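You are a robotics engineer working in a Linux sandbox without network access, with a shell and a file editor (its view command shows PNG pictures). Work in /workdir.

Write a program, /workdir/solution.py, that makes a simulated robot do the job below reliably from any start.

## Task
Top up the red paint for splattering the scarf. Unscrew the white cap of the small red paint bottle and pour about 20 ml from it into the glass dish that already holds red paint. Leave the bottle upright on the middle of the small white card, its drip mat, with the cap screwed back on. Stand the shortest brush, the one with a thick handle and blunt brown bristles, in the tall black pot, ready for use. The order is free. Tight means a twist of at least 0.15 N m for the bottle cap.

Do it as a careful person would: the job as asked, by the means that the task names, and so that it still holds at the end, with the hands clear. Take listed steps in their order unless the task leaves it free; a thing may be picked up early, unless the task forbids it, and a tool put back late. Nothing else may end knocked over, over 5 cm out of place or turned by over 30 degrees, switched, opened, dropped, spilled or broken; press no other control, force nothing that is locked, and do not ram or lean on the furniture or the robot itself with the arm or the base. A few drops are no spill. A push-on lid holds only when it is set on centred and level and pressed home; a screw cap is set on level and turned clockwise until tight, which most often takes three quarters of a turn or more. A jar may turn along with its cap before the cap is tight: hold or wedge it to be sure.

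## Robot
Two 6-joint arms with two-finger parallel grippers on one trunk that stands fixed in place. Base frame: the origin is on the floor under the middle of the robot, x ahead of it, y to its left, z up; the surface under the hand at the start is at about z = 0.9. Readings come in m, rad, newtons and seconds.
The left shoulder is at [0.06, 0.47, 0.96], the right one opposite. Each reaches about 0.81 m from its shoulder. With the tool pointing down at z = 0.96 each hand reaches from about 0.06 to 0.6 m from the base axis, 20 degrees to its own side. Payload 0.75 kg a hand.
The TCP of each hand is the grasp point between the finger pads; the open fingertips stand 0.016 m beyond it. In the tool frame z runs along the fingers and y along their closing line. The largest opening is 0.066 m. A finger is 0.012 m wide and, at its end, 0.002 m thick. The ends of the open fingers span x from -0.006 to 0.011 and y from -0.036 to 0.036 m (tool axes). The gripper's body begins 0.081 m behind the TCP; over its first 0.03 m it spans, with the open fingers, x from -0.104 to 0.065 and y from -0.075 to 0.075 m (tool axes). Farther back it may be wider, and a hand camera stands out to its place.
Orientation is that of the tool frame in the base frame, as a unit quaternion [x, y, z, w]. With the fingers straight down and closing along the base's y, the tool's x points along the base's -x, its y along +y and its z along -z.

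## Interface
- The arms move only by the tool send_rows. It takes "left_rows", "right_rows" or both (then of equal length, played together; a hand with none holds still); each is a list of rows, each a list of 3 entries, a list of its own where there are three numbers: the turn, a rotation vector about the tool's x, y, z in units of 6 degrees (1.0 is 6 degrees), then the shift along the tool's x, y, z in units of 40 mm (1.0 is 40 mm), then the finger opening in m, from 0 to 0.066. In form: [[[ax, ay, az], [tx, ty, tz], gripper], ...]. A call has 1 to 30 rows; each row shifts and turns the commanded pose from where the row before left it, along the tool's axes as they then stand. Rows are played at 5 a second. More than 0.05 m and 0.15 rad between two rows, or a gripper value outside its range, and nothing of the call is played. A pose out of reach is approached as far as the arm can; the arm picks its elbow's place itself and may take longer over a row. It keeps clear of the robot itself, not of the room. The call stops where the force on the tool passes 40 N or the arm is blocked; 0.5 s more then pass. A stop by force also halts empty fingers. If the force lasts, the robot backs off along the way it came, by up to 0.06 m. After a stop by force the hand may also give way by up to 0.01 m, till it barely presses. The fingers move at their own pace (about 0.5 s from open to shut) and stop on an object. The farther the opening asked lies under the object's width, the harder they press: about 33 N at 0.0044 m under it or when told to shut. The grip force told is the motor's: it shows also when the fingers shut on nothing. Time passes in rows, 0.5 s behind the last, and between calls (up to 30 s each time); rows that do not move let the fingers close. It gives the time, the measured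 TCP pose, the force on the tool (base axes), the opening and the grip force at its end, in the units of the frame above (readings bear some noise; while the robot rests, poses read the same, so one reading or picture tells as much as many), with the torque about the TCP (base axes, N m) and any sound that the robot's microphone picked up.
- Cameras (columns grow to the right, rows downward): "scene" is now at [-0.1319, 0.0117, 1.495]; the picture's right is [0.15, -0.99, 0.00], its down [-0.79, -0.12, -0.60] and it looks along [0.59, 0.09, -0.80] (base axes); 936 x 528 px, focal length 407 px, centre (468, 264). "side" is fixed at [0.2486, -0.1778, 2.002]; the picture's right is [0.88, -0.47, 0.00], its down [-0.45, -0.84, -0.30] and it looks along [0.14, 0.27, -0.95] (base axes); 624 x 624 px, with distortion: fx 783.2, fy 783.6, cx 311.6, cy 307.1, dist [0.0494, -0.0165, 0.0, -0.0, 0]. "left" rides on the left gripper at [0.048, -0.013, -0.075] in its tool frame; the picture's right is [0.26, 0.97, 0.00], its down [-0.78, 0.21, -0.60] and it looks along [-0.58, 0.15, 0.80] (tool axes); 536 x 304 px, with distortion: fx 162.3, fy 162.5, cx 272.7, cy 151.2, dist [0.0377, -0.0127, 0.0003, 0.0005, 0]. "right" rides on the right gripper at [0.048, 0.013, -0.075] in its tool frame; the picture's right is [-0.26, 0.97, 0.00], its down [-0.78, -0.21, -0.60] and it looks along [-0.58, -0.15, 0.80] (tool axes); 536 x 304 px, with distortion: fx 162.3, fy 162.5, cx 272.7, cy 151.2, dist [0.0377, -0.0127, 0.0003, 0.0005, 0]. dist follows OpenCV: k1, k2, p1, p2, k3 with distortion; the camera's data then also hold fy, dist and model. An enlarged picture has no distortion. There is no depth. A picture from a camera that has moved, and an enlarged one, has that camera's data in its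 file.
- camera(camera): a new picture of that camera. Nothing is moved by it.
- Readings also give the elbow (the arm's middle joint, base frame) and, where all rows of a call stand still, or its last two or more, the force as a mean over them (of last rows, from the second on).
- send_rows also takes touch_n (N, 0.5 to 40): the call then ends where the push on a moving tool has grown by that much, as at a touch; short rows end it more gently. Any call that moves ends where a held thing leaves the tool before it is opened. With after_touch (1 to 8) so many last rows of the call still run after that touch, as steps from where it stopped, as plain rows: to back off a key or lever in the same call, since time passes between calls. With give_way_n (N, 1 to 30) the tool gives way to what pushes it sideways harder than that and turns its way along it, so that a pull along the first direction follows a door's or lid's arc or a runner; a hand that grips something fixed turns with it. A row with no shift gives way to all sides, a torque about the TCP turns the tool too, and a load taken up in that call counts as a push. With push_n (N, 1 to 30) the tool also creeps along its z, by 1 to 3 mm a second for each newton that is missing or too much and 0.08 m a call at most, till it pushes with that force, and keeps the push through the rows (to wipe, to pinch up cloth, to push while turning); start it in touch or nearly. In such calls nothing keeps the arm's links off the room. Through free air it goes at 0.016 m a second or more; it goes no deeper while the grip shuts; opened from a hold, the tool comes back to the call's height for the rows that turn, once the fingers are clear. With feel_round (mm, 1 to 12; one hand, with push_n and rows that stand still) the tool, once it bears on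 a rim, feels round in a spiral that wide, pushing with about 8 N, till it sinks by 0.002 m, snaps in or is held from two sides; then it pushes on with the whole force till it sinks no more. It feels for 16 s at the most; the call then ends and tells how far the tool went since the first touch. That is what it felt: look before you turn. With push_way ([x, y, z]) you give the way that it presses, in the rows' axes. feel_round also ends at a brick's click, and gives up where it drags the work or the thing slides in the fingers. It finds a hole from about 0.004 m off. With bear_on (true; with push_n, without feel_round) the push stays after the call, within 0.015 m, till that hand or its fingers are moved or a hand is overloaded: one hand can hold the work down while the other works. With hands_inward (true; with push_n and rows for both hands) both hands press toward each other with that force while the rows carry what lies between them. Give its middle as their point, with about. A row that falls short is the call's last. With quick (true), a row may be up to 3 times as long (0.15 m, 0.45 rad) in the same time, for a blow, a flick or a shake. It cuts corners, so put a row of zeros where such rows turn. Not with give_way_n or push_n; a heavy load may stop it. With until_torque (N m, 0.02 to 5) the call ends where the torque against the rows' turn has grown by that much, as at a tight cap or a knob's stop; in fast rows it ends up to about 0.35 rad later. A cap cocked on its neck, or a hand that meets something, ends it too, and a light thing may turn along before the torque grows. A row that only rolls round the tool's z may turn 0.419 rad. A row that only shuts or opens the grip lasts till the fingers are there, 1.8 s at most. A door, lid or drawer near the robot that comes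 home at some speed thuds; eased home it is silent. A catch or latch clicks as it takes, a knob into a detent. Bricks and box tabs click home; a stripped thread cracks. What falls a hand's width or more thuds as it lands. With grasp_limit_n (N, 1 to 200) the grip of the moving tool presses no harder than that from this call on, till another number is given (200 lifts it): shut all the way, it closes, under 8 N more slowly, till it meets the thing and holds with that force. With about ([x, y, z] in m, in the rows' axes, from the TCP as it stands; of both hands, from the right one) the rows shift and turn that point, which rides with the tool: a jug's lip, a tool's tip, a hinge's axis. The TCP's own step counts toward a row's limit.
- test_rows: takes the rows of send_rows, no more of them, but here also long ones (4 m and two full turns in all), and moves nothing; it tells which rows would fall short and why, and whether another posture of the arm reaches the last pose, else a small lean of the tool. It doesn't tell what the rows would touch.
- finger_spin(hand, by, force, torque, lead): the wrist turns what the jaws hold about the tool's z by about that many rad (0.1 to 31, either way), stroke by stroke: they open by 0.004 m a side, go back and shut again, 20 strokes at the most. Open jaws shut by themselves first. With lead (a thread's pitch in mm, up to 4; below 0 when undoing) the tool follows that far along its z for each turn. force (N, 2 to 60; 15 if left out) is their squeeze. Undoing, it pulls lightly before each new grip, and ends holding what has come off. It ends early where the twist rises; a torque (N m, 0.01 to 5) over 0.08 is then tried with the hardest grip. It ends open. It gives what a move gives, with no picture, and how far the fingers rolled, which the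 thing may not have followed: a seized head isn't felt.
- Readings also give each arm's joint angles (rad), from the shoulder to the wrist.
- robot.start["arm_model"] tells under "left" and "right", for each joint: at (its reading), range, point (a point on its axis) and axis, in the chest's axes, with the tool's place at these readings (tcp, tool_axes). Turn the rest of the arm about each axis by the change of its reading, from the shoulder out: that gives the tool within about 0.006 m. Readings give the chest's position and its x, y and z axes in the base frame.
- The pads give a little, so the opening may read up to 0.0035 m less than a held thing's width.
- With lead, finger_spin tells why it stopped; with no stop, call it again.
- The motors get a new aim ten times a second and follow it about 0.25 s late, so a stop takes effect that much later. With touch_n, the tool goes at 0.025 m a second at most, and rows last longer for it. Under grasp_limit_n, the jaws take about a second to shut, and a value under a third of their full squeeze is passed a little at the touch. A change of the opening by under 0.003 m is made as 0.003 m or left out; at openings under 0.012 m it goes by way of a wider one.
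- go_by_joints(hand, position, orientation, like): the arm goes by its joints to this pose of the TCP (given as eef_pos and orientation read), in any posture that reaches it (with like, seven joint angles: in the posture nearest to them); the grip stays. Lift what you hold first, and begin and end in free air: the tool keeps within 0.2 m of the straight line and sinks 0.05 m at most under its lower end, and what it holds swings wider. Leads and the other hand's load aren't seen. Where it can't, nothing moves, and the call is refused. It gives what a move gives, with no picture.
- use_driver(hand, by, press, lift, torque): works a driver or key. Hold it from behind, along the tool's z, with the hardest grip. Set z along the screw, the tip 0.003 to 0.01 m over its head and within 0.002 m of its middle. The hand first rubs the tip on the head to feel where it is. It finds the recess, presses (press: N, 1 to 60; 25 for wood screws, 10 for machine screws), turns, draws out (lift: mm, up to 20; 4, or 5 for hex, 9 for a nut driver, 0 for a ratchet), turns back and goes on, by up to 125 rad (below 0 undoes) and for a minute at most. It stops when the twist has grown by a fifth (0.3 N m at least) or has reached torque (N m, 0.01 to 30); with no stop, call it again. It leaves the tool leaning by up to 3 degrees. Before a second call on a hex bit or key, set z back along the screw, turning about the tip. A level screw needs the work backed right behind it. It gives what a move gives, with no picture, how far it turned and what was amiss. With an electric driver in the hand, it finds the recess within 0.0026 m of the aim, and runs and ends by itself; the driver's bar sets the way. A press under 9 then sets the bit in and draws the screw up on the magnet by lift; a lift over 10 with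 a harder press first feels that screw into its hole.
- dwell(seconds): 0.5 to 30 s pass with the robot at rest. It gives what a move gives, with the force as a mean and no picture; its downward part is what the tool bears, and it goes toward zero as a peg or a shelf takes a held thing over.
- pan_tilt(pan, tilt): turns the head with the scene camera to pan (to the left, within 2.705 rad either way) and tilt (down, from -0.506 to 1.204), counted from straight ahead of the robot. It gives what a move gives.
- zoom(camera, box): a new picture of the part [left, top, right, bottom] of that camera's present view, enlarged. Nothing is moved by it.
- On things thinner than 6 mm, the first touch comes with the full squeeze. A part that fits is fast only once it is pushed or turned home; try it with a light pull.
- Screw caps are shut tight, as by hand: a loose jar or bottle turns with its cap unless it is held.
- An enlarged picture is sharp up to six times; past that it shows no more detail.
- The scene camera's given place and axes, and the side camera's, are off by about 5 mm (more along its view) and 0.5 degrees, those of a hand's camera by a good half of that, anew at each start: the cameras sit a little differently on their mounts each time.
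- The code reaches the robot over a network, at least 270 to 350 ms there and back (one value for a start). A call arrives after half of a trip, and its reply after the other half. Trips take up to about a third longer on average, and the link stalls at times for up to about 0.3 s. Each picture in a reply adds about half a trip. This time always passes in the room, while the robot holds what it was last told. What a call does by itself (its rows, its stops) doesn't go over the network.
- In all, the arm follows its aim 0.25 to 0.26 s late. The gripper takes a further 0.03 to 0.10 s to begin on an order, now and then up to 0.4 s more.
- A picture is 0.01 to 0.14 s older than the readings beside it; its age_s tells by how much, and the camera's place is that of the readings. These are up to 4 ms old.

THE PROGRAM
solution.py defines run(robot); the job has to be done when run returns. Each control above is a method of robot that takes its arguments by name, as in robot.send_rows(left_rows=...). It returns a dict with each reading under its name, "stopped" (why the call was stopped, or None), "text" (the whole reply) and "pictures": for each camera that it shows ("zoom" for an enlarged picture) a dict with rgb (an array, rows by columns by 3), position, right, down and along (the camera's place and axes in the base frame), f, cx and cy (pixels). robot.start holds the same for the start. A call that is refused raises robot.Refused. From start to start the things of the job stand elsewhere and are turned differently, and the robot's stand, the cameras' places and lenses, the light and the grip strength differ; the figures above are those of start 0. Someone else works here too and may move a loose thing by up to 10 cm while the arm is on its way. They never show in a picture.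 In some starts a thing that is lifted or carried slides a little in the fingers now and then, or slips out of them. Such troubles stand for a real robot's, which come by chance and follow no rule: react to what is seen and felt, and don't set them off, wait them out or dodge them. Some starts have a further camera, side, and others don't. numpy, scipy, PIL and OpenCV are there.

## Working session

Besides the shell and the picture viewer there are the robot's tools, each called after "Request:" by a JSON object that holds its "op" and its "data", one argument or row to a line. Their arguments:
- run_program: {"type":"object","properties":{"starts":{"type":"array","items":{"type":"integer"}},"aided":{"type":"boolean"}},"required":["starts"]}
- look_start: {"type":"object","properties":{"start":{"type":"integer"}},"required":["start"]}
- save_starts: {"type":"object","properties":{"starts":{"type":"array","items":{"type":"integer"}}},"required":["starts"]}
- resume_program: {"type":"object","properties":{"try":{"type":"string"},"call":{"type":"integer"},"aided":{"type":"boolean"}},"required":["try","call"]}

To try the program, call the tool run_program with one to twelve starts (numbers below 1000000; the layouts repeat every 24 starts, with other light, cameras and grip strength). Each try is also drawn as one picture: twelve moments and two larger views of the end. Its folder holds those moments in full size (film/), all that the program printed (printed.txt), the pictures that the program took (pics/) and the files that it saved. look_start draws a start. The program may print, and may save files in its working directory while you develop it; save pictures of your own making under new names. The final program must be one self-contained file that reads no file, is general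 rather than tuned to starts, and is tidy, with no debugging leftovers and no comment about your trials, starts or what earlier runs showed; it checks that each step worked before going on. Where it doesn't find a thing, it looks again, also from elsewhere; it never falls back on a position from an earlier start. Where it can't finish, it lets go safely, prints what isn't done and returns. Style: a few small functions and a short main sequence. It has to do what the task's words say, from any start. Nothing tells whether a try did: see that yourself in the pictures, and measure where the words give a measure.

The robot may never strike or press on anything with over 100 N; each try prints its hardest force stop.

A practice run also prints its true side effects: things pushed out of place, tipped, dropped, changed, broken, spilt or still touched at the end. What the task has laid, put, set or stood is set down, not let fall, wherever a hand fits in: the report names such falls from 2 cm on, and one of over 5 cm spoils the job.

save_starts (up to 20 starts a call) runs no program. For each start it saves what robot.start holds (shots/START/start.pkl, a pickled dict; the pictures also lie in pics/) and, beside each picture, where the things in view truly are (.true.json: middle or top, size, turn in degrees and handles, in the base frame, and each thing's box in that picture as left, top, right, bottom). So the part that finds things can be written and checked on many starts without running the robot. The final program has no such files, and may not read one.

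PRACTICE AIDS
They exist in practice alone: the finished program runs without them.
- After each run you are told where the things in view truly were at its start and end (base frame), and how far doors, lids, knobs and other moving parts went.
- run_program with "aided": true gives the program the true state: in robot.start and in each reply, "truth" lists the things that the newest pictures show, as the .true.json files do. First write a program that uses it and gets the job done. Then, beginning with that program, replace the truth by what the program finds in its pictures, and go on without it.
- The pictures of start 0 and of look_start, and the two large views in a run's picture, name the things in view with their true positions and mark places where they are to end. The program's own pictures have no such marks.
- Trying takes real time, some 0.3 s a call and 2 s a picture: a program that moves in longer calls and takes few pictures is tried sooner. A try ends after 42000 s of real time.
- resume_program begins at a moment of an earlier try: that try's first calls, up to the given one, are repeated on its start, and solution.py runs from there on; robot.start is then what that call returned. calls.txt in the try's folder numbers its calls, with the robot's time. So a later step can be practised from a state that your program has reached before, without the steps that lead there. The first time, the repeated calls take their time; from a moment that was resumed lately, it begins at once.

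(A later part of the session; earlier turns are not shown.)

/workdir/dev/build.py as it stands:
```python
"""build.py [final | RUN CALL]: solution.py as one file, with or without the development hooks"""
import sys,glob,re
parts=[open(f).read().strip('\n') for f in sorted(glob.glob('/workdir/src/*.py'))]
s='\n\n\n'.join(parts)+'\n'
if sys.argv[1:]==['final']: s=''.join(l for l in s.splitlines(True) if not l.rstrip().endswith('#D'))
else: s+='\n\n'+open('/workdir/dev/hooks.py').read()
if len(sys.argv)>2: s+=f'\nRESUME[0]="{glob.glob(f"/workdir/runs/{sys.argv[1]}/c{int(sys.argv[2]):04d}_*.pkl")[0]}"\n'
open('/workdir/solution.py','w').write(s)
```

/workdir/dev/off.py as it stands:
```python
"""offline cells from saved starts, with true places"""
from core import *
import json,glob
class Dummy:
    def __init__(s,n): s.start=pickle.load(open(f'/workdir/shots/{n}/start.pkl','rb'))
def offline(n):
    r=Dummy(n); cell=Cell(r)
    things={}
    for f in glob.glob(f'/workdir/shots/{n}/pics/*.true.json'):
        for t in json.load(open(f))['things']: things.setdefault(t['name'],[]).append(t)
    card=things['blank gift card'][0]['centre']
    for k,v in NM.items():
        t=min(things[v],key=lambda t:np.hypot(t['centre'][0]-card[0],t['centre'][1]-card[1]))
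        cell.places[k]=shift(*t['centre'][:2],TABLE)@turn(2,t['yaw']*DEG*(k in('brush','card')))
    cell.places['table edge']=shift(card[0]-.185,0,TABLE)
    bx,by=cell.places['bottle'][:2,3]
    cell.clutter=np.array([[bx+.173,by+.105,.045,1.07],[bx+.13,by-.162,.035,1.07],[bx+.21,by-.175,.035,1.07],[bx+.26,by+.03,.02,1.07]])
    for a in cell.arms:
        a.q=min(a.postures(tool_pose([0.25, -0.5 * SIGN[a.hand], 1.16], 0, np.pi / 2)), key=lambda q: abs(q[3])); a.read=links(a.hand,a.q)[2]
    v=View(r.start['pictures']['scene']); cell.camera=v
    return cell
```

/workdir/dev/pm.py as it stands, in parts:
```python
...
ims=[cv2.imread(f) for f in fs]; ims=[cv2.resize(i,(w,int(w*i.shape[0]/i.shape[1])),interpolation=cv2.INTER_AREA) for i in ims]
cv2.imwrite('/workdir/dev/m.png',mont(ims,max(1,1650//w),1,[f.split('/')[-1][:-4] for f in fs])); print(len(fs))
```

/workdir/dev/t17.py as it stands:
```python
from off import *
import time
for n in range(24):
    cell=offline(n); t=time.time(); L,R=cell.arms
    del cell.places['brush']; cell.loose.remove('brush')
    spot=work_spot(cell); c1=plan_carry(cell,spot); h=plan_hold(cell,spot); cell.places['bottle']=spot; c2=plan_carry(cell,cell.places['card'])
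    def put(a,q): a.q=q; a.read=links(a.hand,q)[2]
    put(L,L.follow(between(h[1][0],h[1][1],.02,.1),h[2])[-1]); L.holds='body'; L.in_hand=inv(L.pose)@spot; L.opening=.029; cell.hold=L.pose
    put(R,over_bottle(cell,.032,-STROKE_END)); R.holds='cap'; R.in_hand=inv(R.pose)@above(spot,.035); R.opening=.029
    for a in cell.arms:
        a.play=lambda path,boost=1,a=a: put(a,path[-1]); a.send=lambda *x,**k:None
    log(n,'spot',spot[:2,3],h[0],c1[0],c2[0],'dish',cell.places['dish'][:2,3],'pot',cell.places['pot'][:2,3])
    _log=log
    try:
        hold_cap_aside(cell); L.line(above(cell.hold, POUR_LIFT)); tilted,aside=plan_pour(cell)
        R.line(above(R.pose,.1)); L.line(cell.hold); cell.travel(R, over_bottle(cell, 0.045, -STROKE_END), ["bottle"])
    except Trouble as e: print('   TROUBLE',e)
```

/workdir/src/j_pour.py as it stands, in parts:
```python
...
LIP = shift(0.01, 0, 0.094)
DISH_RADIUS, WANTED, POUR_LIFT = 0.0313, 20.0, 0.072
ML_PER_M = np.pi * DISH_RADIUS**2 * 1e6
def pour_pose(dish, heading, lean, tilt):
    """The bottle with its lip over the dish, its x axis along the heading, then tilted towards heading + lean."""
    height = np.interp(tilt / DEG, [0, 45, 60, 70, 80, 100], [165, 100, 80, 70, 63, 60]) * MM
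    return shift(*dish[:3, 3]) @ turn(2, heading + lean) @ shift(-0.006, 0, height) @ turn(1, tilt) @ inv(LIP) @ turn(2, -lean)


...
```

```bash
cd /workdir; sed -i 's/DISH_RADIUS, WANTED, POUR_LIFT = 0.0313, 20.0, 0.072/DISH_RADIUS, WANTED, POUR_LIFT = 0.0313, 20.0, 0.085/; s/\[165, 100, 80, 70, 63, 60\]/[179, 108, 84, 71, 63, 60]/' src/j_pour.py
cd dev; sed -i 's/tilted,aside=plan_pour(cell)$/tilted,aside=plan_pour(cell); cl=cell.room(L,["bottle"]); P=L.follow([T for a,b in zip([L.pose]+[tilted(t*DEG) for t in range(0,100,15)],[tilted(t*DEG) for t in range(0,115,15)]) for T in between(a,b,.03,.2)]); log("   cl",np.array([(cl(q),ease(q)) for q in P[::-1][::2][::-1]]).T*1000)/' t17.py; python t17.py | grep -v " line " | head -48
```

```text
[0] 0 spot [ 0.28 -0.02] 0.01569 0.04008 0.04008 dish [0.494 0.255] pot [ 0.448 -0.097]
[0] pour plan 0.01737 0.03358 [0. 0.]
[0]    cl [[61.2 59.6 59.6 59.6 51.7 48.  26.8 16.6 22.5 19.  14.2 17.1 22. ]
 [66.  77.1 71.3 64.  56.4 47.8 57.8 44.9 45.9 59.8 70.2 55.9 38.9]]
[0] 1 spot [ 0.28 -0.04] 0.02214 0.04008 0.04008 dish [0.369 0.02 ] pot [ 0.443 -0.308]
[0] pour plan 0.01716 0.0336 [ 0. 15.]
[0]    cl [[50.  48.  27.  17.  22.  18.  14.2 17.1 22. ]
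 [54.1 61.  59.2 57.  54.6 52.1 48.5 42.7 35.6]]
[0] 2 spot [ 0.28 -0.04] 0.02214 0.03644 0.03914 dish [0.442 0.129] pot [ 0.452 -0.152]
[0] pour plan 0.01729 0.0336 [ 0. 15.]
[0]    cl [[60.6 59.6 52.4 48.  27.  17.  22.  18.  14.2 17.1 22. ]
 [58.4 68.8 77.1 70.9 79.5 67.9 61.2 61.3 64.7 56.  45.8]]
[0] 3 spot [ 0.28 -0.04] 0.02214 0.04008 0.04008 dish [0.508 0.249] pot [ 0.485 -0.062]
[0] pour plan 0.01738 0.03257 [  0. -15.]
[0]    cl [[66.3 59.6 59.6 59.6 59.6 50.4 48.  27.  17.  22.  18.  14.2 17.1 22. ]
 [52.9 65.9 76.4 71.5 64.2 56.5 47.9 56.9 46.7 51.3 67.4 65.4 49.4 28.7]]
[0] 4 spot [ 0.28 -0.04] 0.02214 0.04008 0.04008 dish [0.571 0.157] pot [ 0.478 -0.041]
[0] pour plan 0.01713 0.0336 [  0. -60.]
[0]    cl [[59.6 52.7 46.7 59.5 49.6 48.  27.  17.  17.2 12.9 14.2 17.1 22. ]
 [56.  63.9 69.3 72.5 72.2 67.3 63.2 60.1 61.9 67.1 60.5 51.3 40.1]]
[0] 5 spot [ 0.28 -0.04] 0.02214 0.03932 0.04008 dish [0.455 0.106] pot [ 0.606 -0.131]
[0] pour plan 0.01729 0.0336 [ 0. 15.]
[0]    cl [[60.1 59.6 52.1 48.  27.  17.  22.  18.  14.2 17.1 22. ]
 [56.4 65.1 71.8 75.6 75.1 68.7 63.2 63.8 57.3 48.  36.8]]
[0] 6 spot [ 0.28 -0.04] 0.02214 0.03644 0.03914 dish [0.399 0.151] pot [ 0.438 -0.14 ]
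[0] pour plan 0.0173 0.0336 [0. 0.]
[0]    cl [[63.  59.6 50.5 48.  26.8 16.6 22.5 19.  14.2 17.1 22. ]
 [60.8 73.6 73.4 65.9 84.9 75.  71.  74.8 69.4 58.5 45.8]]
[0] 7 spot [ 0.33 -0.06] 0.02208 0.03561 0.03949 dish [0.444 0.075] pot [ 0.526 -0.233]
[0] pour plan 0.01689 0.03388 [15. 60.]
[0]    cl [[60.4 52.3 48.  27.  17.  17.2 12.9 14.2 17.1 22. ]
 [35.6 35.3 35.6 41.8 46.1 47.9 51.8 57.  50.5 36. ]]
[0] 8 spot [ 0.28 -0.04] 0.02214 0.03644 0.03914 dish [0.492 0.179] pot [ 0.494 -0.13 ]
[0] pour plan 0.01733 0.0336 [ 0. 15.]
[0]    cl [[60.2 59.6 59.6 53.7 48.  27.  17.  22.  18.  14.2 17.1 22. ]
 [58.8 69.4 76.8 69.8 62.7 66.9 54.4 49.4 54.5 64.7 53.9 41. ]]
[0] 9 spot [ 0.38 -0.1 ] 0.02144 0.03914 0.04008 dish [0.568 0.05 ] pot [ 0.583 -0.344]
[0] pour plan 0.009695 0.01738 [15. 60.]
[0]    cl [[59.6 59.6 53.1 48.  26.9 16.6 17.2 12.9 14.2 17.1 22. ]
 [39.3 34.2 26.  12.4  7.3  6.   9.4 16.1 23.7 31.  28.6]]
[0] 10 spot [ 0.28 -0.04] 0.02214 0.04008 0.04008 dish [0.414 0.039] pot [ 0.626 -0.147]
[0] pour plan 0.0172 0.0336 [ 0. 15.]
[0]    cl [[63.7 53.6 48.  27.  17.  22.  18.  14.2 17.1 22. ]
 [50.1 57.8 63.2 61.5 59.  55.9 52.3 47.2 39.4 29.8]]
[0] 11 spot [ 0.28 -0.04] 0.02214 0.04008 0.04008 dish [0.366 0.21 ] pot [0.613 0.052]
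[0] pour plan 0.01732 0.0336 [0. 0.]
[0]    cl [[70.  63.8 60.3 50.8 48.  26.8 16.6 22.5 19.  14.2 17.1 22. ]
 [54.9 69.9 73.7 65.3 58.1 74.5 75.8 69.7 71.2 82.2 75.6 60.8]]
```

```bash
cd /workdir; sed -i 's/0.0313, 20.0, 0.085/0.0313, 20.0, 0.066/; s/\[179, 108, 84, 71, 63, 60\]/[160, 108, 84, 71, 63, 60]/' src/j_pour.py; cd dev; python t17.py | grep -E "plan|TROU" | cut -c14- | paste - - - -; cd ..; python dev/build.py
```

```text
 0.01408 0.02621 [  0. -15.]	 0.01382 0.03264 [ 0. 15.]	 0.01398 0.03264 [ 0. 15.]	 0.01411 0.02655 [  0. -15.]
 0.01402 0.03264 [  0. -60.]	 0.01398 0.03264 [ 0. 15.]	 0.01398 0.03264 [ 0. 15.]	 0.01379 0.03295 [ 0. 60.]
 0.01404 0.03264 [ 0. 15.]	 0.01051 0.01874 [15. 60.]	 0.01387 0.03264 [ 0. 15.]	 0.01401 0.03264 [ 0. 15.]
 0.01361 0.03323 [15. 60.]	 0.01406 0.02971 [  0. -15.]	 0.01386 0.03264 [ 0. 30.]	 0.01387 0.03264 [ 0. 15.]
 0.01441 0.02741 [  0. -45.]	 0.01396 0.03264 [ 0. 30.]	 0.01398 0.03264 [  0. -15.]	 0.01403 0.03264 [ 0. 15.]
 0.01382 0.03295 [15. 60.]	 0.009615 0.03295 [ 0. 60.]	 0.01385 0.03295 [15. 60.]	 0.01398 0.03264 [ 0. 15.]
```

Request:
{"op": "run_program", "data": {
  "starts": [3,4,5,6],
  "aided": true
}}

```text
start 3: the program ran to its end; ended at 951 s after 498 calls; force stops 4, the hardest at 51 N; side effects: red bottle is still touched; red bottle/cap is still touched; picture: runs/025_start3/film.png
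truly, at the start (base frame, m): paint bottle middle [0.501, 0.1, 0.948], turned -90.0 degrees; red paint dish middle [0.508, 0.249, 0.918], turned 75.0 degrees; blank gift card middle [0.425, 0.11, 0.9], turned 0.0 degrees; stencil brush middle [0.385, -0.101, 0.907], turned 84.0 degrees; brush pot middle [0.485, -0.062, 0.962], turned 82.0 degrees; test sheet middle [0.66, 0.46, 0.9], its own corners [[0.56, 0.612, 0.9], [0.55, 0.315, 0.9], [0.76, 0.308, 0.9], [0.77, 0.605, 0.902]], 100% lying open
truly, at the end (base frame, m): paint bottle middle [0.281, -0.03, 0.95], turned -112.0 degrees; red paint dish middle [0.508, 0.249, 0.918], turned 75.0 degrees; blank gift card middle [0.425, 0.11, 0.9], turned 0.0 degrees; stencil brush middle [0.501, -0.06, 0.98], turned 12.0 degrees; brush pot middle [0.485, -0.062, 0.962], turned 82.0 degrees; bottle cap middle [0.293, -0.433, 0.918], turned -76.0 degrees; yellow paint dish middle [0.631, -0.062, 0.918], turned 70.0 degrees; black paint dish middle [0.712, -0.075, 0.918], turned 30.0 degrees
e right [-0.234  0.269  0.798]
close_bottle: the right arm cannot follow its way
== c0453_close_bottle call 453 t 870.6
[455] line left [ 0.217  0.025 -0.254]
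[458] held cap [ 0.6  0.2 -1.  -1.6 -0.7  0.9] 0.6421 [true [-2.7 -4.8 -5.5] 31]
[460] line right [0.2 0.3 2.8]
close_bottle: the right arm cannot follow its way
== c0463_close_bottle call 463 t 882.0
[465] line left [-0.221 -0.783  0.548]
[468] held cap [-0.4  0.2  0.1 -2.4 -9.4  1.4] 0.6421 [true [-3.  -5.1 -5.8] 32]
[470] line right [-0.7  0.6 -4.4]
close_bottle: the right arm cannot follow its way
== c0473_free_hands call 473 t 893.7
[477] line right [-0.166  0.04  -0.015]
[478] send_rows STOPPED: stopped in row 9 (right hand): the force on the tool passed its limit at 50 N (the readings are from after the stop); the commanded pose is now the measured one
free_hands: the right arm was stopped (stopped in row 9 (right hand): the force on the tool passed its limit at 50 N (the readings are from after the stop); the commanded pose is now the measured one)
== c0480_free_hands call 480 t 914.1
[483] line right [ 0.5 -0.2  2.8]
[484] send_rows STOPPED: stopped in row 10 (right hand): the force on the tool passed its limit at 50 N (the readings are from after the stop); the commanded pose is now the measured one
free_hands: the right arm was stopped (stopped in row 10 (right hand): the force on the tool passed its limit at 50 N (the readings are from after the stop); the commanded pose is now the measured one)
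== c0486_free_hands call 486 t 926.2
[489] line right [-2.3 -1.7  2.2]
[490] send_rows STOPPED: stopped in row 10 (right hand): the force on the tool passed its limit at 51 N (the readings are from after the stop); the commanded pose is now the measured one
free_hands: the right arm was stopped (stopped in row 10 (right hand): the force on the tool passed its limit at 51 N (the readings are from after the stop); the commanded pose is now the measured one)
== c0492_free_hands call 492 t 938.4
[495] line right [-0.8 -2.2  2.8]
[496] send_rows STOPPED: stopped in row 10 (right hand): the force on the tool passed its limit at 42 N (the readings are from after the stop); the commanded pose is now the measured one
free_hands: the right arm was stopped (stopped in row 10 (right hand): the force on the tool passed its limit at 42 N (the readings are from after the stop); the commanded pose is now the measured one)
Not done: screwing the cap back on, standing the bottle on the card, taking the hands clear

start 4: the program ran to its end; ended at 1020 s after 534 calls; force stops 1, the hardest at 43 N; side effects: none; picture: runs/025_start4/film.png
truly, at the start (base frame, m): paint bottle middle [0.501, 0.1, 0.948], turned -90.0 degrees; red paint dish middle [0.571, 0.157, 0.918], turned -167.0 degrees; blank gift card middle [0.425, 0.11, 0.9], turned 0.0 degrees; stencil brush middle [0.327, -0.108, 0.907], turned 80.0 degrees; brush pot middle [0.478, -0.041, 0.962], turned -53.0 degrees; bottle cap middle [0.502, 0.1, 0.988], turned -90.0 degrees
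truly, at the end (base frame, m): paint bottle middle [0.271, -0.047, 0.947], turned -100.0 degrees; red paint dish middle [0.571, 0.157, 0.918], turned -167.0 degrees; blank gift card middle [0.425, 0.11, 0.9], turned 0.0 degrees; stencil brush middle [0.489, -0.034, 0.979], turned 21.0 degrees; brush pot middle [0.478, -0.041, 0.962], turned -53.0 degrees; bottle cap middle [0.301, -0.146, 0.911], turned 32.0 degrees
 -0.348]
[389] line left [-2.2 -1.1 -2.9]
[392] held cap [ -1.5  -0.8  -2.1  -0.3 -16.6  -0. ] 0.9318 [true [-4.9  1.5  4.1] 0]
[394] line right [-1.4 -0.4 -0.3]
[402] line right [-0.592 -0.641 -0.472]
[407] pair [0.4641 0.8792] [ 1.  -1.6 36.8] [0.009 0.013 1.   ] [-0.021 -0.012  1.   ] 0.8947
[411] line right [-0.592 -0.052 -0.435]
[416] pair [0.5028 0.8543] [ 0.5  1.3 23.6] [ 0.019 -0.014  1.   ] [-0.015 -0.017  1.   ] 0.8964
[420] send_rows STOPPED: stopped in row 1 (right hand): the force on the tool passed its limit at 43 N (the readings are from after the stop); the commanded pose is now the measured one
close_bottle: the right arm was stopped (stopped in row 1 (right hand): the force on the tool passed its limit at 43 N (the readings are from after the stop); the commanded pose is now the measured one)
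== c0422_close_bottle call 422 t 819.1
[428] line left [ 0.2  1.  -2.1]
[431] held cap [ -0.3   0.4  -2.2   0.9 -33.6   0. ] 0.9565 [true [-5.2 -3.1  3.1] 3]
[433] line right [1.1 0.4 0.8]
[441] line right [ 0.771 -0.002 -0.809]
[446] pair [0.52 0.8264] [ 6.9  0.5 34.3] [ 0.    -0.003  1.   ] [ 0.006 -0.027  1.   ] 0.8984
[449] line right [ 0.5  0.9 -1.2]
[454] pair [0.515 0.8741] [-2.   0.2 27.1] [-0.006  0.015  1.   ] [ 0.003 -0.023  1.   ] 0.897
[460] line right [ 0.3 -0.4  2.1]
[465] pair [0.4471 0.8552] [-1.8 -0.2 26.5] [-0.004  0.013  1.   ] [ 0.018 -0.028  0.999] 0.8995
[468] line right [ 0.3 -0.6  1.1]
[473] pair [0.5257 0.8255] [ 2.8  0.5 20.9] [ 0.025 -0.013  1.   ] [ 0.014 -0.024  1.   ] 0.904
[483] line right [-1.6 -0.4 -5.4]
[488] pair [0.4815 0.4435] [3.1 2.9 1.8] [-0.    -0.037  0.999] [ 0.021 -0.001  1.   ] 0.9013
[489] send_rows STOPPED: stopped in row 27 (right hand): the torque grew by the amount asked; the commanded pose is now the measured one
[490] tighten 2.59 0.1637 True
[491] tighten 5.097 0.04902 False
close_bottle: the right hand does not hold the cap
[498] line right [-8.6  2.  -1.4]
== c0501_close_bottle call 501 t 930.3
[505] line left [ 0.396  0.286 -0.978]
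[510] look bottle [-13.2   4.   -0.    0.    0.   -0. ] 0.4366
close_bottle: the bottle is not where it was
== c0514_close_bottle call 514 t 963.7
[516] line left [ 0.028 -0.113 -0.889]
[521] look bottle [-13.3   3.8  -0.   -0.    0.   -0. ] 0.4714
close_bottle: the bottle is not where it was
== c0525_free_hands call 525 t 994.5
[527] line left [ 0.023 -0.026 -0.883]
[530] line left [-0.8  1.5  1.5]
Not done: screwing the cap back on, standing the bottle on the card

start 5: the program ran to its end; ended at 1029 s after 546 calls; force stops 1, the hardest at 40 N; side effects: none; picture: runs/025_start5/film.png
truly, at the start (base frame, m): paint bottle middle [0.501, -0.1, 0.948], turned -90.0 degrees; red paint dish middle [0.455, 0.106, 0.918], turned -177.0 degrees; blank gift card middle [0.425, -0.09, 0.9], turned 0.0 degrees; stencil brush middle [0.286, -0.13, 0.907], turned -91.0 degrees; brush pot middle [0.606, -0.131, 0.962], turned 43.0 degrees; bottle cap middle [0.502, -0.1, 0.988], turned -90.0 degrees
truly, at the end (base frame, m): paint bottle middle [0.424, -0.09, 0.948], turned -90.0 degrees; red paint dish middle [0.455, 0.106, 0.918], turned -177.0 degrees; blank gift card middle [0.425, -0.09, 0.9], turned 0.0 degrees; stencil brush middle [0.606, -0.136, 0.975], turned -160.0 degrees; brush pot middle [0.606, -0.131, 0.962], turned 43.0 degrees
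the force on the tool passed its limit at 40 N (the readings are from after the stop); the commanded pose is now the measured one
close_bottle: the right arm was stopped (stopped in row 1 (right hand): the force on the tool passed its limit at 40 N (the readings are from after the stop); the commanded pose is now the measured one)
== c0395_close_bottle call 395 t 788.4
[405] line left [ 0.9 -0.3  4.3]
[408] held cap [ 0.  -0.2 -2.3  1.3 33.7 -0.1] 0.9495 [true [-3.6 -1.5  4.1] 0]
[410] line right [-0.  -0.2  4.8]
[415] line right [ 0.1  0.2 -1.5]
[420] pair [0.7204 0.875] [ 3.1 -3.1 35.8] [0.02  0.026 0.999] [ 0.006 -0.003  1.   ] 0.9008
[427] line right [-0.24  -0.761  0.046]
[432] pair [0.7073 0.8693] [-0.3 -1.4 26.7] [0.023 0.031 0.999] [ 0.009 -0.004  1.   ] 0.9013
[435] line right [ 0.1 -0.6  2. ]
[440] pair [0.5882 0.7616] [-4.3 -0.7 -2.7] [0.014 0.013 1.   ] [0.015 0.009 1.   ] 0.9049
[441] tighten 2.999 -7.142e-05 False
[442] tighten 5.304 0.0475 False
[446] tighten 8.297 0.06456 False
[447] send_rows STOPPED: stopped in row 13 (right hand): the torque grew by the amount asked; the commanded pose is now the measured one
[448] tighten 9.515 0.4017 True
[453] pair [0.5987 0.6066] [ 0.4 -0.4 -2.2] [0.034 0.039 0.999] [ 0.076 -0.049  0.996] 0.9051
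[456] line right [-1.  -1.9  2.9]
== c0456_free_hands call 456 t 882.1
[468] line left [-0.3 -0.5  4.4]
[473] line left [-2.4 -1.1 -1.5]
== c0476_place_bottle call 476 t 931.7
[478] search card 0.9863 [ 0.427 -0.089]
[481] search table edge 0.8202 [ 0.242 -0.306]
[482] search pot 0.8353 [ 0.609 -0.131]
[483] search dish 0.8145 [0.457 0.106]
[484] search bottle 0.7809 [ 0.272 -0.038]
[489] look bottle [ 0.6  1.3  0.   0.   0.  -0. ] 0.8763
[494] line right [ 0.8 -1.5  0.1]
[496] look bottle [-0.031 -0.191  0.     0.     0.    -0.   ] 0.8763
[499] line right [-0.026 -0.137 -0.795]
[500] grasp bottle right 0.0295 17.2
[502] line right [ 0.4  0.5 -1.9]
[505] held bottle [ 0.5  0.5 -1.5 -2.4  0.6  1.1] 0.8678 [true [21.1  2.6 36.9] 0]
[509] held bottle [ 0.2 -0.   0.5  2.2 -3.2 -1. ] 0.8929 [true [20.5  1.6 35.5] 0]
[515] line right [-1.9 -0.   0.5]
[519] line right [-0.5  0.2  1.3]
[522] line right [ 1.   1.3 -6.7]
[528] search card 0.33 None
[531] search table edge 0.8211 [ 0.241 -0.45 ]
[532] search pot 0.8356 [ 0.609 -0.131]
[533] search dish 0.7954 [0.457 0.106]
[534] search bottle 0.6715 [ 0.427 -0.09 ]
[540] search card 0.33 None
[544] search card 0.7018 [ 0.428 -0.091]
[546] on card 1.635
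The job is done.

start 6: the program ran to its end; ended at 980 s after 498 calls; force stops 0; side effects: none; picture: runs/025_start6/film.png
truly, at the start (base frame, m): paint bottle middle [0.501, 0.0, 0.948], turned -90.0 degrees; red paint dish middle [0.399, 0.151, 0.918], turned 138.0 degrees; blank gift card middle [0.425, 0.01, 0.9], turned 0.0 degrees; stencil brush middle [0.307, -0.007, 0.907], turned 69.0 degrees; brush pot middle [0.438, -0.14, 0.962], turned -79.0 degrees
truly, at the end (base frame, m): paint bottle middle [0.423, 0.012, 0.948], turned -84.0 degrees; red paint dish middle [0.399, 0.151, 0.918], turned 138.0 degrees; blank gift card middle [0.425, 0.01, 0.9], turned 0.0 degrees; stencil brush middle [0.451, -0.135, 0.979], turned 12.0 degrees; brush pot middle [0.438, -0.14, 0.962], turned -79.0 degrees
l 0.8372 [[21.8 14.6] [27.1 6.482]]
[361] poured 15.12
[364] held body [-0.086  0.108 -0.094  0.042  0.711 -0.543] 0.7808 [true [-8.  -2.7  7.3] 0]
[367] tilt 92.58 [-0.2  0.2 -0.  -1.   8.7 -1.9] [[0.349 0.138 0.972] -74 93]
[369] level 0.8605 [[23.1 14.04] [27.2 6.466]]
[369] poured 19.08
== c0369_close_bottle call 369 t 752.9
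[371] line left [-1.8 -0.8 -2.9]
[374] held body [ 0.1  0.1 -0.   0.1  1.9 -1.9] 0.8134 [true [-6.3 -1.7  5. ] 2]
[380] line left [-0.6 -0.6 -1.3]
[383] line left [0.2 0.1 1.2]
[386] held cap [ 0.3 -1.5 -0.4  0.9 -7.1  0.3] 0.9406 [true [2.1 1.5 4.5] 1]
[388] line right [-2.1 -0.9  0.2]
[398] line right [-0.6  0.1  1.8]
[403] pair [0.6714 0.8487] [-0.4 -1.6 37. ] [0.007 0.003 1.   ] [-0.014 -0.008  1.   ] 0.9026
[407] line right [-0.2 -0.6  1.2]
[412] pair [0.6714 0.9007] [-0.8 -0.7 28.2] [ 0.005 -0.001  1.   ] [-0.014 -0.003  1.   ] 0.9024
[415] line right [ 0.165  0.23  -0.222]
[420] pair [0.5916 0.8442] [0.  0.3 2.3] [-0.003  0.004  1.   ] [-0.016 -0.01   1.   ] 0.9023
[421] tighten 2.995 0.05788 False
[422] send_rows STOPPED: stopped in row 19 (right hand): the torque grew by the amount asked; the commanded pose is now the measured one
[423] tighten 4.741 0.4883 True
[428] pair [0.6879 0.7767] [ 0.  -0.3 -1.5] [-0.003  0.01   1.   ] [-0.006 -0.008  1.   ] 0.9008
[431] line right [-0.2 -1.5 -3.2]
== c0431_free_hands call 431 t 851.6
[435] line left [-0.172  0.412  0.493]
[438] line left [ 0.633 -0.845 -0.248]
== c0442_place_bottle call 442 t 893.8
[444] search card 0.9998 [0.418 0.013]
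[447] search table edge 0.9297 [ 0.235 -0.43 ]
[448] search pot 0.7299 [ 0.432 -0.137]
[449] search dish 0.8808 [0.391 0.154]
[450] search bottle 0.8115 [ 0.27  -0.039]
[455] look bottle [ 1.2 -1.6  0.  -0.   0.  -0. ] 0.6907
[460] line left [-0.8  1.6 -1.4]
[462] look bottle [ 0.378 -0.028  0.     0.     0.    -0.   ] 0.6196
[467] line left [ 0.259  0.39  -0.965]
[468] grasp bottle left 0.029 18.2
[470] line left [ 0.2 -0.4 -5.4]
[473] held bottle [  0.7  -0.   -2.9   4.3 -11.2  -3.5] 0.8165 [true [25.3  4.5 34.1] 1]
[477] held bottle [ -0.3  -0.    0.6  -0.2 -17.7   0.2] 0.8547 [true [22.7  3.  34.7] 0]
[480] line left [-0.897 -0.237 -0.339]
[486] line left [-0.5  1.3  2.2]
[490] line left [-0.6  2.2 -0.9]
[494] search card 0.7504 [0.418 0.013]
[495] search table edge 0.9577 [ 0.236 -0.45 ]
[496] search pot 0.7541 [ 0.432 -0.137]
[497] search dish 0.8807 [0.391 0.154]
[498] search bottle 0.6848 [0.417 0.016]
[498] on card 2.744
The job is done.
```

```bash
cd /workdir; grep -v "search" runs/025_start3/printed.txt | cut -c1-170 | head -130
```

```text
== c0000_prepare call 0 t None
[71] calibrated 0.8414 [0.05072 0.2145 0.4739 0.2066]
== c0071_stand_brush call 71 t 173.6
[74] in pot [ 5.2 10.8 20.7 22.7 23.7 24.4]
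[83] brush plans 0.004508 0.02547
[88] look brush [-0.6  0.6  0.   0.  -0.  14.2] 0.7985
[94] line right [-0.7  1.1  0.5]
[96] look brush [ 0.3 -0.2 -0.  -0.  -0.  -1.7] 0.814
[102] line right [ 1.  -0.6 -0.2]
[103] grasp brush right 0.0116 31.6
[105] line right [ 1.  -1.3 -2.6]
[108] held brush [  3.    1.4   0.8  -0.5 -46.1   3.7] 0.8563 [true [-18.4  -0.2  20. ] 1]
[112] held brush [-0.3 -0.   0.   0.4  3.2  1. ] 0.8623 [true [-16.8   1.2  20.2] 1]
[118] line right [1.1 0.7 0.4]
[120] line right [-0.505 -0.095  0.369]
[123] line right [-2.  -1.4  0.3]
[132] brush plans 0.02675 0
[137] look brush [ 1.3  0.8 -0.   0.  -0.   5.5] 0.7857
[140] line right [ 0.7 -1.6  0.3]
[142] look brush [-0.077  0.148 -0.    -0.     0.    -0.153] 0.7952
[147] line right [ 0.   0.8 -1.4]
[148] grasp brush right 0.0134 31.4
[150] line right [-0.3 -1.2 -3.5]
[153] held brush [-0.2  0.5  0.5  0.  -5.4 -2.3] 0.7325 [true [43.4  0.4 17.9] 1]
[158] held brush [-1.1  0.1 -0.2  0.4 -2.4 -2.2] 0.8765 [true [43.4  5.9 21.6] 76]
[164] line right [-0.772 -0.237  0.008]
[167] line right [ 0.4 -1.3 -1.1]
[173] line right [0.7 1.2 1.7]
[176] line right [-0.574 -0.851 -0.314]
[181] in pot [ 16.   27.6  59.   97.4 129.9 145.5]
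== c0181_open_bottle call 181 t 353.4
[192] look bottle [ 2.  -1.6  0.   0.   0.   0. ] 0.5155
[197] line left [ 0.4  2.  -0.1]
[199] look bottle [ 0.153 -0.144  0.     0.    -0.    -0.   ] 0.4896
[205] line left [ 0.1  0.5 -1.2]
[206] grasp bottle left 0.0288 18.5
[208] line left [-0.4  1.5 -6.4]
[211] held bottle [  0.2  -0.6  -2.8   2.8 -34.4  -2.2] 0.7132 [true [33.3  4.6 25.3] 2]
[215] held bottle [-0.1 -0.4 -0.3  1.8 10.8 -1.5] 0.7048 [true [33.5  1.8 25.3] 4]
[218] line left [-0.7    0.091 -0.929]
[225] line left [ 0.5 -0.4  2.7]
[229] line left [ 0.8  2.9 -3.2]
[244] look bottle [ 1.7 -1.9  0.  -0.   0.  -0. ] 0.7059
[247] line left [ 0.4 -1.2 -0.5]
[249] look bottle [-0.812  0.414  0.    -0.     0.    -0.   ] 0.5952
[255] line left [0.613 0.633 0.645]
[256] grasp bottle left 0.0283 31.5
[261] look bottle [ 0.2  2.4  0.  -0.   0.   0. ] 0.9481
[264] line right [ 0.2 -0.3 -2.7]
[266] look bottle [0.069 0.025 0.    0.    0.    0.   ] 0.9178
[272] line right [ 0.986  0.302 -0.933]
[273] grasp bottle right 0.0289 31.7
[283] line right [ 0.  -0.2  1.3]
[283] pull -1.599 11.32
[285] line right [-0.6 -1.1  2.8]
[290] pair [0.7633 0.9051] [-1.1 -2.3 39.4] [0.026 0.001 1.   ] [-0.028 -0.027  0.999] 0.9022
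== c0290_pour call 290 t 538.3
[294] line right [-1.9 -1.4 -1.8]
[296] line left [0.3 0.4 1.5]
[298] pour plan 0.01354 0.03314 [30. 60.]
[301] line left [ 2.6 -2.4 -2.6]
[302] level 0.8372 [[16.9 13.27] [26.3 8.211]]
[303] level 0.8372 [[16.9 13.35] [26.3 8.076]]
[303] poured 0.05053
[306] held body [ 4.6 -0.   4.9 -0.1 40.5 -4.7] 0.5333 [true [-5.   8.1 -2.1] 1]
[309] tilt 64 [-1.2  0.3  1.2 -3.2 -2.3 -5.6] [[0.505 0.199 0.971] -55 63]
[311] level 0.814 [[16.9 13.27] [26.3 8.168]]
[311] poured -0.01448
[314] held body [ -3.6  -0.6  -4.1   0.1 -64.8   3.5] 0.6316 [true [-4.9  9.2 -1.9] 1]
[317] tilt 70 [-3.4  3.   0.3 -1.4 -3.2  1.7] [[0.507 0.198 0.962] -48 70]
[319] level 0.8372 [[16.9 13.29] [26.3 8.216]]
[319] poured 0.001478
[322] held body [ 0.116 -0.189  0.261 -0.086 -0.284  0.795] 0.6364 [true [-5.6  8.2 -1.4] 1]
[325] tilt 76 [-3.5  4.2 -0.8 -0.3 -4.4 -1.6] [[0.505 0.198 0.961] -38 76]
[327] level 0.8605 [[16.9 13.31] [26.3 8.127]]
[327] poured 0.007401
[330] held body [-0.  -0.1 -0.1 -0.   1.5 -0.2] 0.6842 [true [-5.3  8.6 -1.2] 1]
[333] tilt 82 [-4.1 -0.8 -1.2  0.9 -0.8 -1.8] [[0.507 0.198 0.967] -24 82]
[335] level 0.814 [[16.9 13.31] [26.3 8.201]]
[335] poured 0.003787
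[338] held body [ 0.2 -0.   0.2 -0.  -3.1  0.4] 0.6154 [true [-5.   8.4 -1.7] 1]
[341] tilt 88 [-1.5 -0.1 -2.  -1.7  5.6  3.2] [[0.506 0.196 0.971] -6 88]
[343] level 0.8605 [[19.1 13.83] [26.3 8.255]]
[343] poured 6.811
[346] held body [-0.175  0.034 -0.163  0.016  0.396 -0.198] 0.6709 [true [-5.1  8.7 -2.3] 1]
[349] tilt 91.9 [-2.1  0.2 -1.  -0.7  4.3 -3.6] [[0.507 0.197 0.972] 7 93]
[351] level 0.8372 [[21.7 13.98] [26.4 8.152]]
[351] poured 14.84
[354] held body [ 0.5  0.1 -0.2  0.   1.3 -0.3] 0.6494 [true [-5.4  9.2 -1.8] 1]
[357] tilt 93.12 [-3.4  1.7 -0.7 -5.3  1.6  0.4] [[0.506 0.199 0.971] 10 93]
[359] level 0.8372 [[22.5 14.33] [26.3 8.22]]
[359] poured 17.35
[362] held body [-0.3 -0.1 -0.  -0.   2.6 -1.2] 0.6447 [true [-5.7  8.6 -2.3] 1]
[365] tilt 93.5 [-2.7  1.9 -1.3 -7.5  3.8  1.6] [[0.506 0.198 0.972] 11 94]
[367] level 0.8372 [[22.5 14.24] [26.3 8.199]]
[367] poured 17.35
[370] held body [ 0.1 -0.1  0.4 -0.  -4.3  0.1] 0.642 [true [-5.   8.5 -1.1] 1]
[373] tilt 94.14 [-2.   2.6 -1.4 -6.5  0.5  5.8] [[0.505 0.198 0.972] 12 94]
[375] level 0.8372 [[22.6 14.46] [26.3 8.245]]
[375] poured 17.73
[378] held body [-0.3 -0.1 -0.1 -0.  -1.1  0.1] 0.6447 [true [-4.9  8.1 -2.2] 1]
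[381] tilt 94.86 [-2.4  0.7 -2.4  0.4 -5.5 -3.4] [[0.505 0.198 0.974] 16 95]
[383] level 0.814 [[23.5 14.52]]
[383] poured 20.32
== c0383_close_bottle call 383 t 777.8
[386] line left [-3.7 -1.4  1.6]
[389] held body [ 0.4 -0.5 -0.9  0.  12.5 -5.4] 0.7405 [true [-6.5  6.2 -4.2] 1]
[394] line left [ 1.1  0.4 -1. ]
[397] line left [ 0.248 -0.285 -1.006]
[400] held cap [ 0.7  1.  -1.   1.2 -2.2 -0.4] 0.9053 [true [-0.4 -6.   0.6] 1]
[402] line right [-2.1  0.9  0.8]
[410] line right [-0.3 -0.  -2.7]
[415] pair [0.6965 0.8633] [-3.5 -1.2 30.9] [ 0.018 -0.007  1.   ] [0.002 0.001 1.   ] 0.9004
[422] line right [-1.   0.6  0. ]
[427] pair [0.6961 0.8531] [-1.5  0.6 26.8] [ 0.011 -0.008  1.   ] [ 0.006 -0.001  1.   ] 0.9003
[433] line right [-0.9 -1.1  1.8]
[438] pair [0.5829 0.4085] [-4.3 -4.5  8.4] [-0.01   0.001  1.   ] [0.015 0.006 1.   ] 0.8988
close_bottle: the cap does not sit on the neck
== c0440_close_bottle call 440 t 856.1
[442] line left [-0.   0.1 -1.1]
[445] held cap [ -3.8  -0.1  -8.3  -2.4 501.5   0.8] 0.6246 [true [-3.1 -4.8 -6.5] 29]
[450] line right [-0.234  0.269  0.798]
close_bottle: the right arm cannot follow its way
== c0453_close_bottle call 453 t 870.6
[455] line left [ 0.217  0.025 -0.254]
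[458] held cap [ 0.6  0.2 -1.  -1.6 -0.7  0.9] 0.6421 [true [-2.7 -4.8 -5.5] 31]
[460] line right [0.2 0.3 2.8]
close_bottle: the right arm cannot follow its way
== c0463_close_bottle call 463 t 882.0
[465] line left [-0.221 -0.783  0.548]
```

```bash
cd /workdir; for s in 4 5; do grep -v "search" runs/025_start$s/printed.txt | cut -c1-170 | sed -n '/open_bottle/,$p' | grep -v level| head -82; echo; done
```

```text
== c0181_open_bottle call 181 t 364.4
[193] look bottle [-0.023 -0.944  0.     0.     0.     0.   ] 0.9485
[199] line left [ 0.2 -0.1  2.3]
[201] look bottle [ 0.307 -0.531  0.    -0.     0.    -0.   ] 0.7708
[209] line left [-0.3  0.6 -1.4]
[210] grasp bottle left 0.0291 18.1
[212] line left [ 0.8  0.8 -1.9]
[215] held bottle [-0.1 -0.  -1.6  0.2 -5.9 -0.1] 0.8976 [true [30.1 -1.9 27.1] 1]
[220] held bottle [ 0.4 -0.2 -0.2 -0.9  5.3  0.7] 0.8319 [true [28.4 -5.1 26.4] 1]
[226] line left [ 1.2 -0.7  0.4]
[228] line left [-1.2  1.7  0.1]
[231] line left [ 0.1 -0.2 -4.1]
[246] look bottle [ 5.3 -2.3 -0.  -0.  -0.   0. ] 0.747
[250] line left [-0.4  0.2  2.2]
[252] look bottle [-0.207  0.305  0.     0.    -0.     0.   ] 0.5783
[258] line left [ 0.39   0.416 -0.888]
[259] grasp bottle left 0.028 30.9
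[264] look bottle [-5.1  2.3  0.   0.   0.  -0. ] 0.8684
[267] line right [ 0.2  1.1 -0.4]
[269] look bottle [ 0.124 -0.066  0.     0.     0.    -0.   ] 0.863
[275] line right [ 0.192  0.411 -0.18 ]
[276] grasp bottle right 0.0286 31
[284] line right [ 0.9 -0.1  2.7]
[284] pull -0.00668 12.73
[288] line right [ 0.2 -0.2 -1.1]
[293] pair [0.6542 0.8645] [ 0.8 -0.3 35.8] [0.006 0.003 1.   ] [-0.023 -0.023  0.999] 0.8991
== c0293_pour call 293 t 555.0
[297] line right [-2.5 -0.5 -2.1]
[300] line left [-0.659 -0.853 -0.465]
[302] pour plan 0.014 0.03264 [ 0. 30.]
[305] line left [ 1.  -2.3 -3.2]
[307] poured -0.0501
[310] held body [ 3.4 -0.4  4.3 -0.2 35.9 -2.5] 0.7177 [true [ -3.9   0.8 -12.9] 3]
[313] tilt 64 [-0.8  0.8  1.  -4.4  2.  -5. ] [[0.517 0.128 0.971] -86 64]
[315] poured 0.1207
[318] held body [-2.9 -0.9 -2.8 -0.1 -1.9  0.8] 0.7661 [true [  3.4   1.1 -13.6] 3]
[321] tilt 70 [ 0.2  1.6  0.6 -4.5 -0.9  2.2] [[0.514 0.127 0.965] -81 70]
[323] poured 0.09875
[326] held body [ 0.1 -0.5  0.1 -0.1  0.8  3.1] 0.7857 [true [  2.9   1.  -13. ] 3]
[329] tilt 76 [-1.7 -0.2 -0.2  2.3  1.2  2.8] [[0.515 0.127 0.968] -76 76]
[331] poured -0.06008
[334] held body [ 0.   0.1 -0.1  0.   1.4  0.3] 0.7937 [true [  3.    1.3 -13.3] 3]
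[337] tilt 82 [-2.8  0.8 -1.   0.8 -1.7 -3.1] [[0.515 0.128 0.97] -69 82]
[339] poured -0.01225
[342] held body [ 0.   0.2  0.5  0.1  3.5 -0.6] 0.76 [true [  3.9   1.2 -13.5] 3]
[345] tilt 88 [-1.5 -0.2 -1.5 -1.9 -2.7  2.2] [[0.512 0.126 0.976] -63 88]
[347] poured 6.942
[350] held body [ 1.8  0.3  0.3 -0.   9.1 -3. ] 0.7815 [true [  7.6   1.9 -13.5] 3]
[353] tilt 91.85 [-2.   0.1 -0.7 -0.5  3.4 -1.7] [[0.515 0.127 0.979] -59 91]
[355] poured 14.37
[358] held body [ 0.   0.1 -0.2 -0.  -0.6 -1.8] 0.7563 [true [  7.3   1.5 -13.2] 3]
[361] tilt 93.23 [ 0.5 -0.9 -1.6  1.4  5.   3. ] [[0.514 0.126 0.981] -58 93]
[363] poured 17.51
[366] held body [ 0.6  0.1  0.5 -0.   9.6 -1.6] 0.7155 [true [  8.7   1.1 -13.4] 3]
[369] tilt 93.56 [-0.4 -0.5  0.9 -2.9  0.9  0.5] [[0.514 0.125 0.98] -58 92]
[371] poured 18.99
== c0371_close_bottle call 371 t 745.4
[374] line left [ 0.3  2.  -0.1]
[377] held body [  4.9  -1.1   3.2  -0.2 -99.4  -3.1] 0.6746 [true [  8.4   2.6 -14.7] 3]
[379] line left [-0.326 -0.66  -0.348]
[389] line left [-2.2 -1.1 -2.9]
[392] held cap [ -1.5  -0.8  -2.1  -0.3 -16.6  -0. ] 0.9318 [true [-4.9  1.5  4.1] 0]
[394] line right [-1.4 -0.4 -0.3]
[402] line right [-0.592 -0.641 -0.472]
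[407] pair [0.4641 0.8792] [ 1.  -1.6 36.8] [0.009 0.013 1.   ] [-0.021 -0.012  1.   ] 0.8947
[411] line right [-0.592 -0.052 -0.435]
[416] pair [0.5028 0.8543] [ 0.5  1.3 23.6] [ 0.019 -0.014  1.   ] [-0.015 -0.017  1.   ] 0.8964
[420] send_rows STOPPED: stopped in row 1 (right hand): the force on the tool passed its limit at 43 N (the readings are from after the stop); the commanded pose is now t
close_bottle: the right arm was stopped (stopped in row 1 (right hand): the force on the tool passed its limit at 43 N (the readings are from after the stop); the command
== c0422_close_bottle call 422 t 819.1
[428] line left [ 0.2  1.  -2.1]
[431] held cap [ -0.3   0.4  -2.2   0.9 -33.6   0. ] 0.9565 [true [-5.2 -3.1  3.1] 3]
[433] line right [1.1 0.4 0.8]
[441] line right [ 0.771 -0.002 -0.809]
[446] pair [0.52 0.8264] [ 6.9  0.5 34.3] [ 0.    -0.003  1.   ] [ 0.006 -0.027  1.   ] 0.8984
[449] line right [ 0.5  0.9 -1.2]
[454] pair [0.515 0.8741] [-2.   0.2 27.1] [-0.006  0.015  1.   ] [ 0.003 -0.023  1.   ] 0.897
[460] line right [ 0.3 -0.4  2.1]
[465] pair [0.4471 0.8552] [-1.8 -0.2 26.5] [-0.004  0.013  1.   ] [ 0.018 -0.028  0.999] 0.8995
[468] line right [ 0.3 -0.6  1.1]
[473] pair [0.5257 0.8255] [ 2.8  0.5 20.9] [ 0.025 -0.013  1.   ] [ 0.014 -0.024  1.   ] 0.904
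[483] line right [-1.6 -0.4 -5.4]

== c0134_open_bottle call 134 t 281.5
[147] look bottle [-0.216  0.346  0.     0.     0.     0.   ] 0.8041
[152] line right [ 0.1 -1.1 -0.3]
[154] look bottle [ 0.089 -0.005  0.     0.     0.     0.   ] 0.8021
[158] line right [1.2 0.7 2.3]
[159] grasp bottle right 0.0293 19.5
[161] line right [ 1.4  0.9 -6.5]
[164] held bottle [-0.3  0.6  0.   3.2 21.6 -2.7] 0.9403 [true [32.4  0.4 30.7] 2]
[168] held bottle [-0.1 -0.3  0.4  4.1 -9.8 -3.7] 0.913 [true [33.5  1.7 32. ] 1]
[173] line right [ 1.4  0.2 -0.1]
[177] line right [0.6 0.6 1.7]
[180] line right [-1.6 -2.4 -3.8]
[197] look bottle [ 0.3 -1.9 -0.  -0.  -0.   0. ] 0.7143
[202] line left [-0.5  0.2 -1.5]
[204] look bottle [ 0.117  0.218 -0.     0.    -0.     0.   ] 0.7952
[211] line left [0.6 1.6 0.4]
[212] grasp bottle left 0.0287 32.2
[217] look bottle [-0.5  4.5  0.  -0.   0.   0. ] 0.9444
[223] line right [-0.241 -0.406  0.705]
[225] look bottle [ 0.131  0.444  0.     0.     0.    -0.   ] 0.9028
[230] line right [ 0.59  -0.896  0.438]
[231] grasp bottle right 0.0289 33
[239] line right [0.4 0.9 7.1]
[239] pull 0.00272 17.13
[246] line right [-0.3  0.7 -1.1]
[251] pair [0.6942 0.8618] [-0.9 -0.3 33.6] [0.003 0.011 1.   ] [-0.031 -0.026  0.999] 0.9011
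== c0251_pour call 251 t 480.0
[255] line right [-3.6 -1.3  0.2]
[257] line left [-0.1 -0.8 -1.4]
[259] pour plan 0.01395 0.03259 [ 0. 15.]
[261] line left [-0.9  3.7 -0.4]
[263] poured 0.04373
[266] held body [ -1.5  -0.8   0.6  -0.2 -15.7   4.8] 0.7902 [true [-4.6  1.9 -1.8] 2]
[269] tilt 64 [-1.7 -0.7 -0.3 -1.8  2.2 -4.6] [[0.405 0.092 0.969] -70 65]
[271] poured -0.0089
[274] held body [ 0.1 -0.4  0.1 -0.1 -6.   3.2] 0.7972 [true [-3.7  1.  -1.8] 0]
[277] tilt 70 [-0.6 -0.2  0.6  0.9  9.3 -2.2] [[0.404 0.092 0.965] -71 72]
[279] poured 0.006305
[282] held body [ 2.5  1.3  3.6  0.  20.9 -0.4] 0.7895 [true [-3.7  2.  -1.3] 0]
[285] tilt 76 [-0.9 -1.4  0.1  3.   4.   0.1] [[0.405 0.091 0.97] -72 76]
[287] poured 0.0362
[290] held body [ -6.1   0.2  -0.9  -0.2 -23.3   2.4] 0.7943 [true [-4.4  1.7 -1.3] 0]
[293] tilt 82 [-0.8 -0.5  0.9 -1.6 -2.5  3.1] [[0.4 0.09 0.969] -74 83]
[295] poured 0.1962
[298] held body [ 0.1 -0.4  0.1 -0.1 -5.2  3.5] 0.8099 [true [-4.3  1.7 -2. ] 0]
[301] tilt 88 [-0.4  0.8  0.3 -1.8  9.1 -1.5] [[0.401 0.092 0.974] -76 90]
[303] poured 12.48
[306] held body [-0.4  0.1  0.1 -0.2 -2.9  3.1] 0.7929 [true [-5.   2.2 -1.9] 0]
[309] tilt 90.01 [-0.3  0.1  0.9 -7.   6.2  5.7] [[0.401 0.091 0.975] -77 92]
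[311] poured 17.4
[314] held body [-0.024  0.139  0.082 -0.009 -0.113 -0.599] 0.8085 [true [-4.3  2.2 -1.2] 0]
[317] tilt 90.37 [-0.9 -0.7 -0.8 -1.1  4.2  2.5] [[0.402 0.091 0.977] -77 93]
[319] poured 17.37
[322] held body [-0.05  -0.291 -0.011  0.136 -0.445 -0.788] 0.838 [true [-4.4  1.4 -2.1] 1]
[325] tilt 91 [-0.7 -1.2 -0.7 -1.3 -5.1  2.4] [[0.402 0.091 0.978] -76 93]
[327] poured 17.38
[330] held body [ 0.2  0.1 -0.2 -0.1  2.9  1.7] 0.838 [true [-3.6  1.1 -2.2] 1]
[333] tilt 92.03 [ 0.4 -0.1 -0.5 -5.3  1.1 -1.1] [[0.401 0.092 0.978] -77 94]
[335] poured 17.38
[338] held body [-0.3  0.1  0.1 -0.1 -0.   1.2] 0.8169 [true [-4.3  2.2 -1.6] 0]
[341] tilt 93.76 [-1.6 -0.3 -0.   2.1  6.9  1. ] [[0.404 0.092 0.979] -77 96]
[343] poured 23.74
== c0343_close_bottle call 343 t 714.0
[345] line left [ 1.7  0.6 -0.3]
[348] held body [ 0.2 -0.2 -0.2  0.2  6.5 -3.8] 0.7669 [true [-7.6  2.4 -3.5] 0]
[353] line left [ 0.5 -0.3 -1.3]
[363] line left [ 0.  -0.4  4.8]
[366] held cap [-0.1 -0.7 -1.2  0.7 -5.   0. ] 0.9375 [true [-3.4  1.7  5.7] 1]
[368] line right [-1.5  1.1 -1.5]
[373] line right [0.387 0.028 0.018]
[378] pair [0.7594 0.8533] [ 3.7 -2.2 37.7] [0.022 0.014 1.   ] [-0.007 -0.012  1.   ] 0.9008
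[384] line right [-0.118 -0.678  0.966]
[389] pair [0.6995 0.8784] [-0.4 -1.6 27.4] [0.018 0.016 1.   ] [-0.009 -0.009  1.   ] 0.9006
[393] send_rows STOPPED: stopped in row 1 (right hand): the force on the tool passed its limit at 40 N (the readings are from after the stop); the commanded pose is now t
close_bottle: the right arm was stopped (stopped in row 1 (right hand): the force on the tool passed its limit at 40 N (the readings are from after the stop); the command
== c0395_close_bottle call 395 t 788.4
[405] line left [ 0.9 -0.3  4.3]
[408] held cap [ 0.  -0.2 -2.3  1.3 33.7 -0.1] 0.9495 [true [-3.6 -1.5  4.1] 0]
[410] line right [-0.  -0.2  4.8]
[415] line right [ 0.1  0.2 -1.5]
[420] pair [0.7204 0.875] [ 3.1 -3.1 35.8] [0.02  0.026 0.999] [ 0.006 -0.003  1.   ] 0.9008
[427] line right [-0.24  -0.761  0.046]
```

```bash
cd /workdir; cat dev/mont.py; cat > dev/fm.py <<'EOF'
import sys,glob,cv2,numpy as np
d=sys.argv[1]; ims=[]
for c in sys.argv[2].split(','):
    for f in sorted(glob.glob(f'/workdir/runs/{d}/fit_{int(c):04d}_*.jpg'))[-1:]:
        im=cv2.imread(f); im=np.pad(im,((0,0),(0,990-im.shape[1]),(0,0))); cv2.putText(im,c,(5,20),0,.7,(0,255,255),2); ims.append(im)
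if len(ims)%2: ims.append(0*ims[0])
cv2.imwrite('/workdir/dev/m.png',np.vstack([np.hstack(ims[i:i+2]) for i in range(0,len(ims),2)]))
EOF
python dev/fm.py 025_start4 293,377,407,416,446,473,488,510
```

```text
import sys, cv2, numpy as np
def mont(ims, cols, scale=1.0, labels=None):
    out=[]
    for i,im in enumerate(ims):
        im=cv2.resize(im,None,fx=scale,fy=scale,interpolation=cv2.INTER_AREA if scale<1 else cv2.INTER_CUBIC).copy()
        if labels: cv2.putText(im,str(labels[i]),(5,20),0,0.6,(0,255,255),2)
        out.append(im)
    h=max(i.shape[0] for i in out); w=max(i.shape[1] for i in out)
    rows=(len(out)+cols-1)//cols
    M=np.zeros((rows*h,cols*w,3),np.uint8)
    for i,im in enumerate(out):
        r,c=divmod(i,cols); M[r*h:r*h+im.shape[0],c*w:c*w+im.shape[1]]=im
    return M
```

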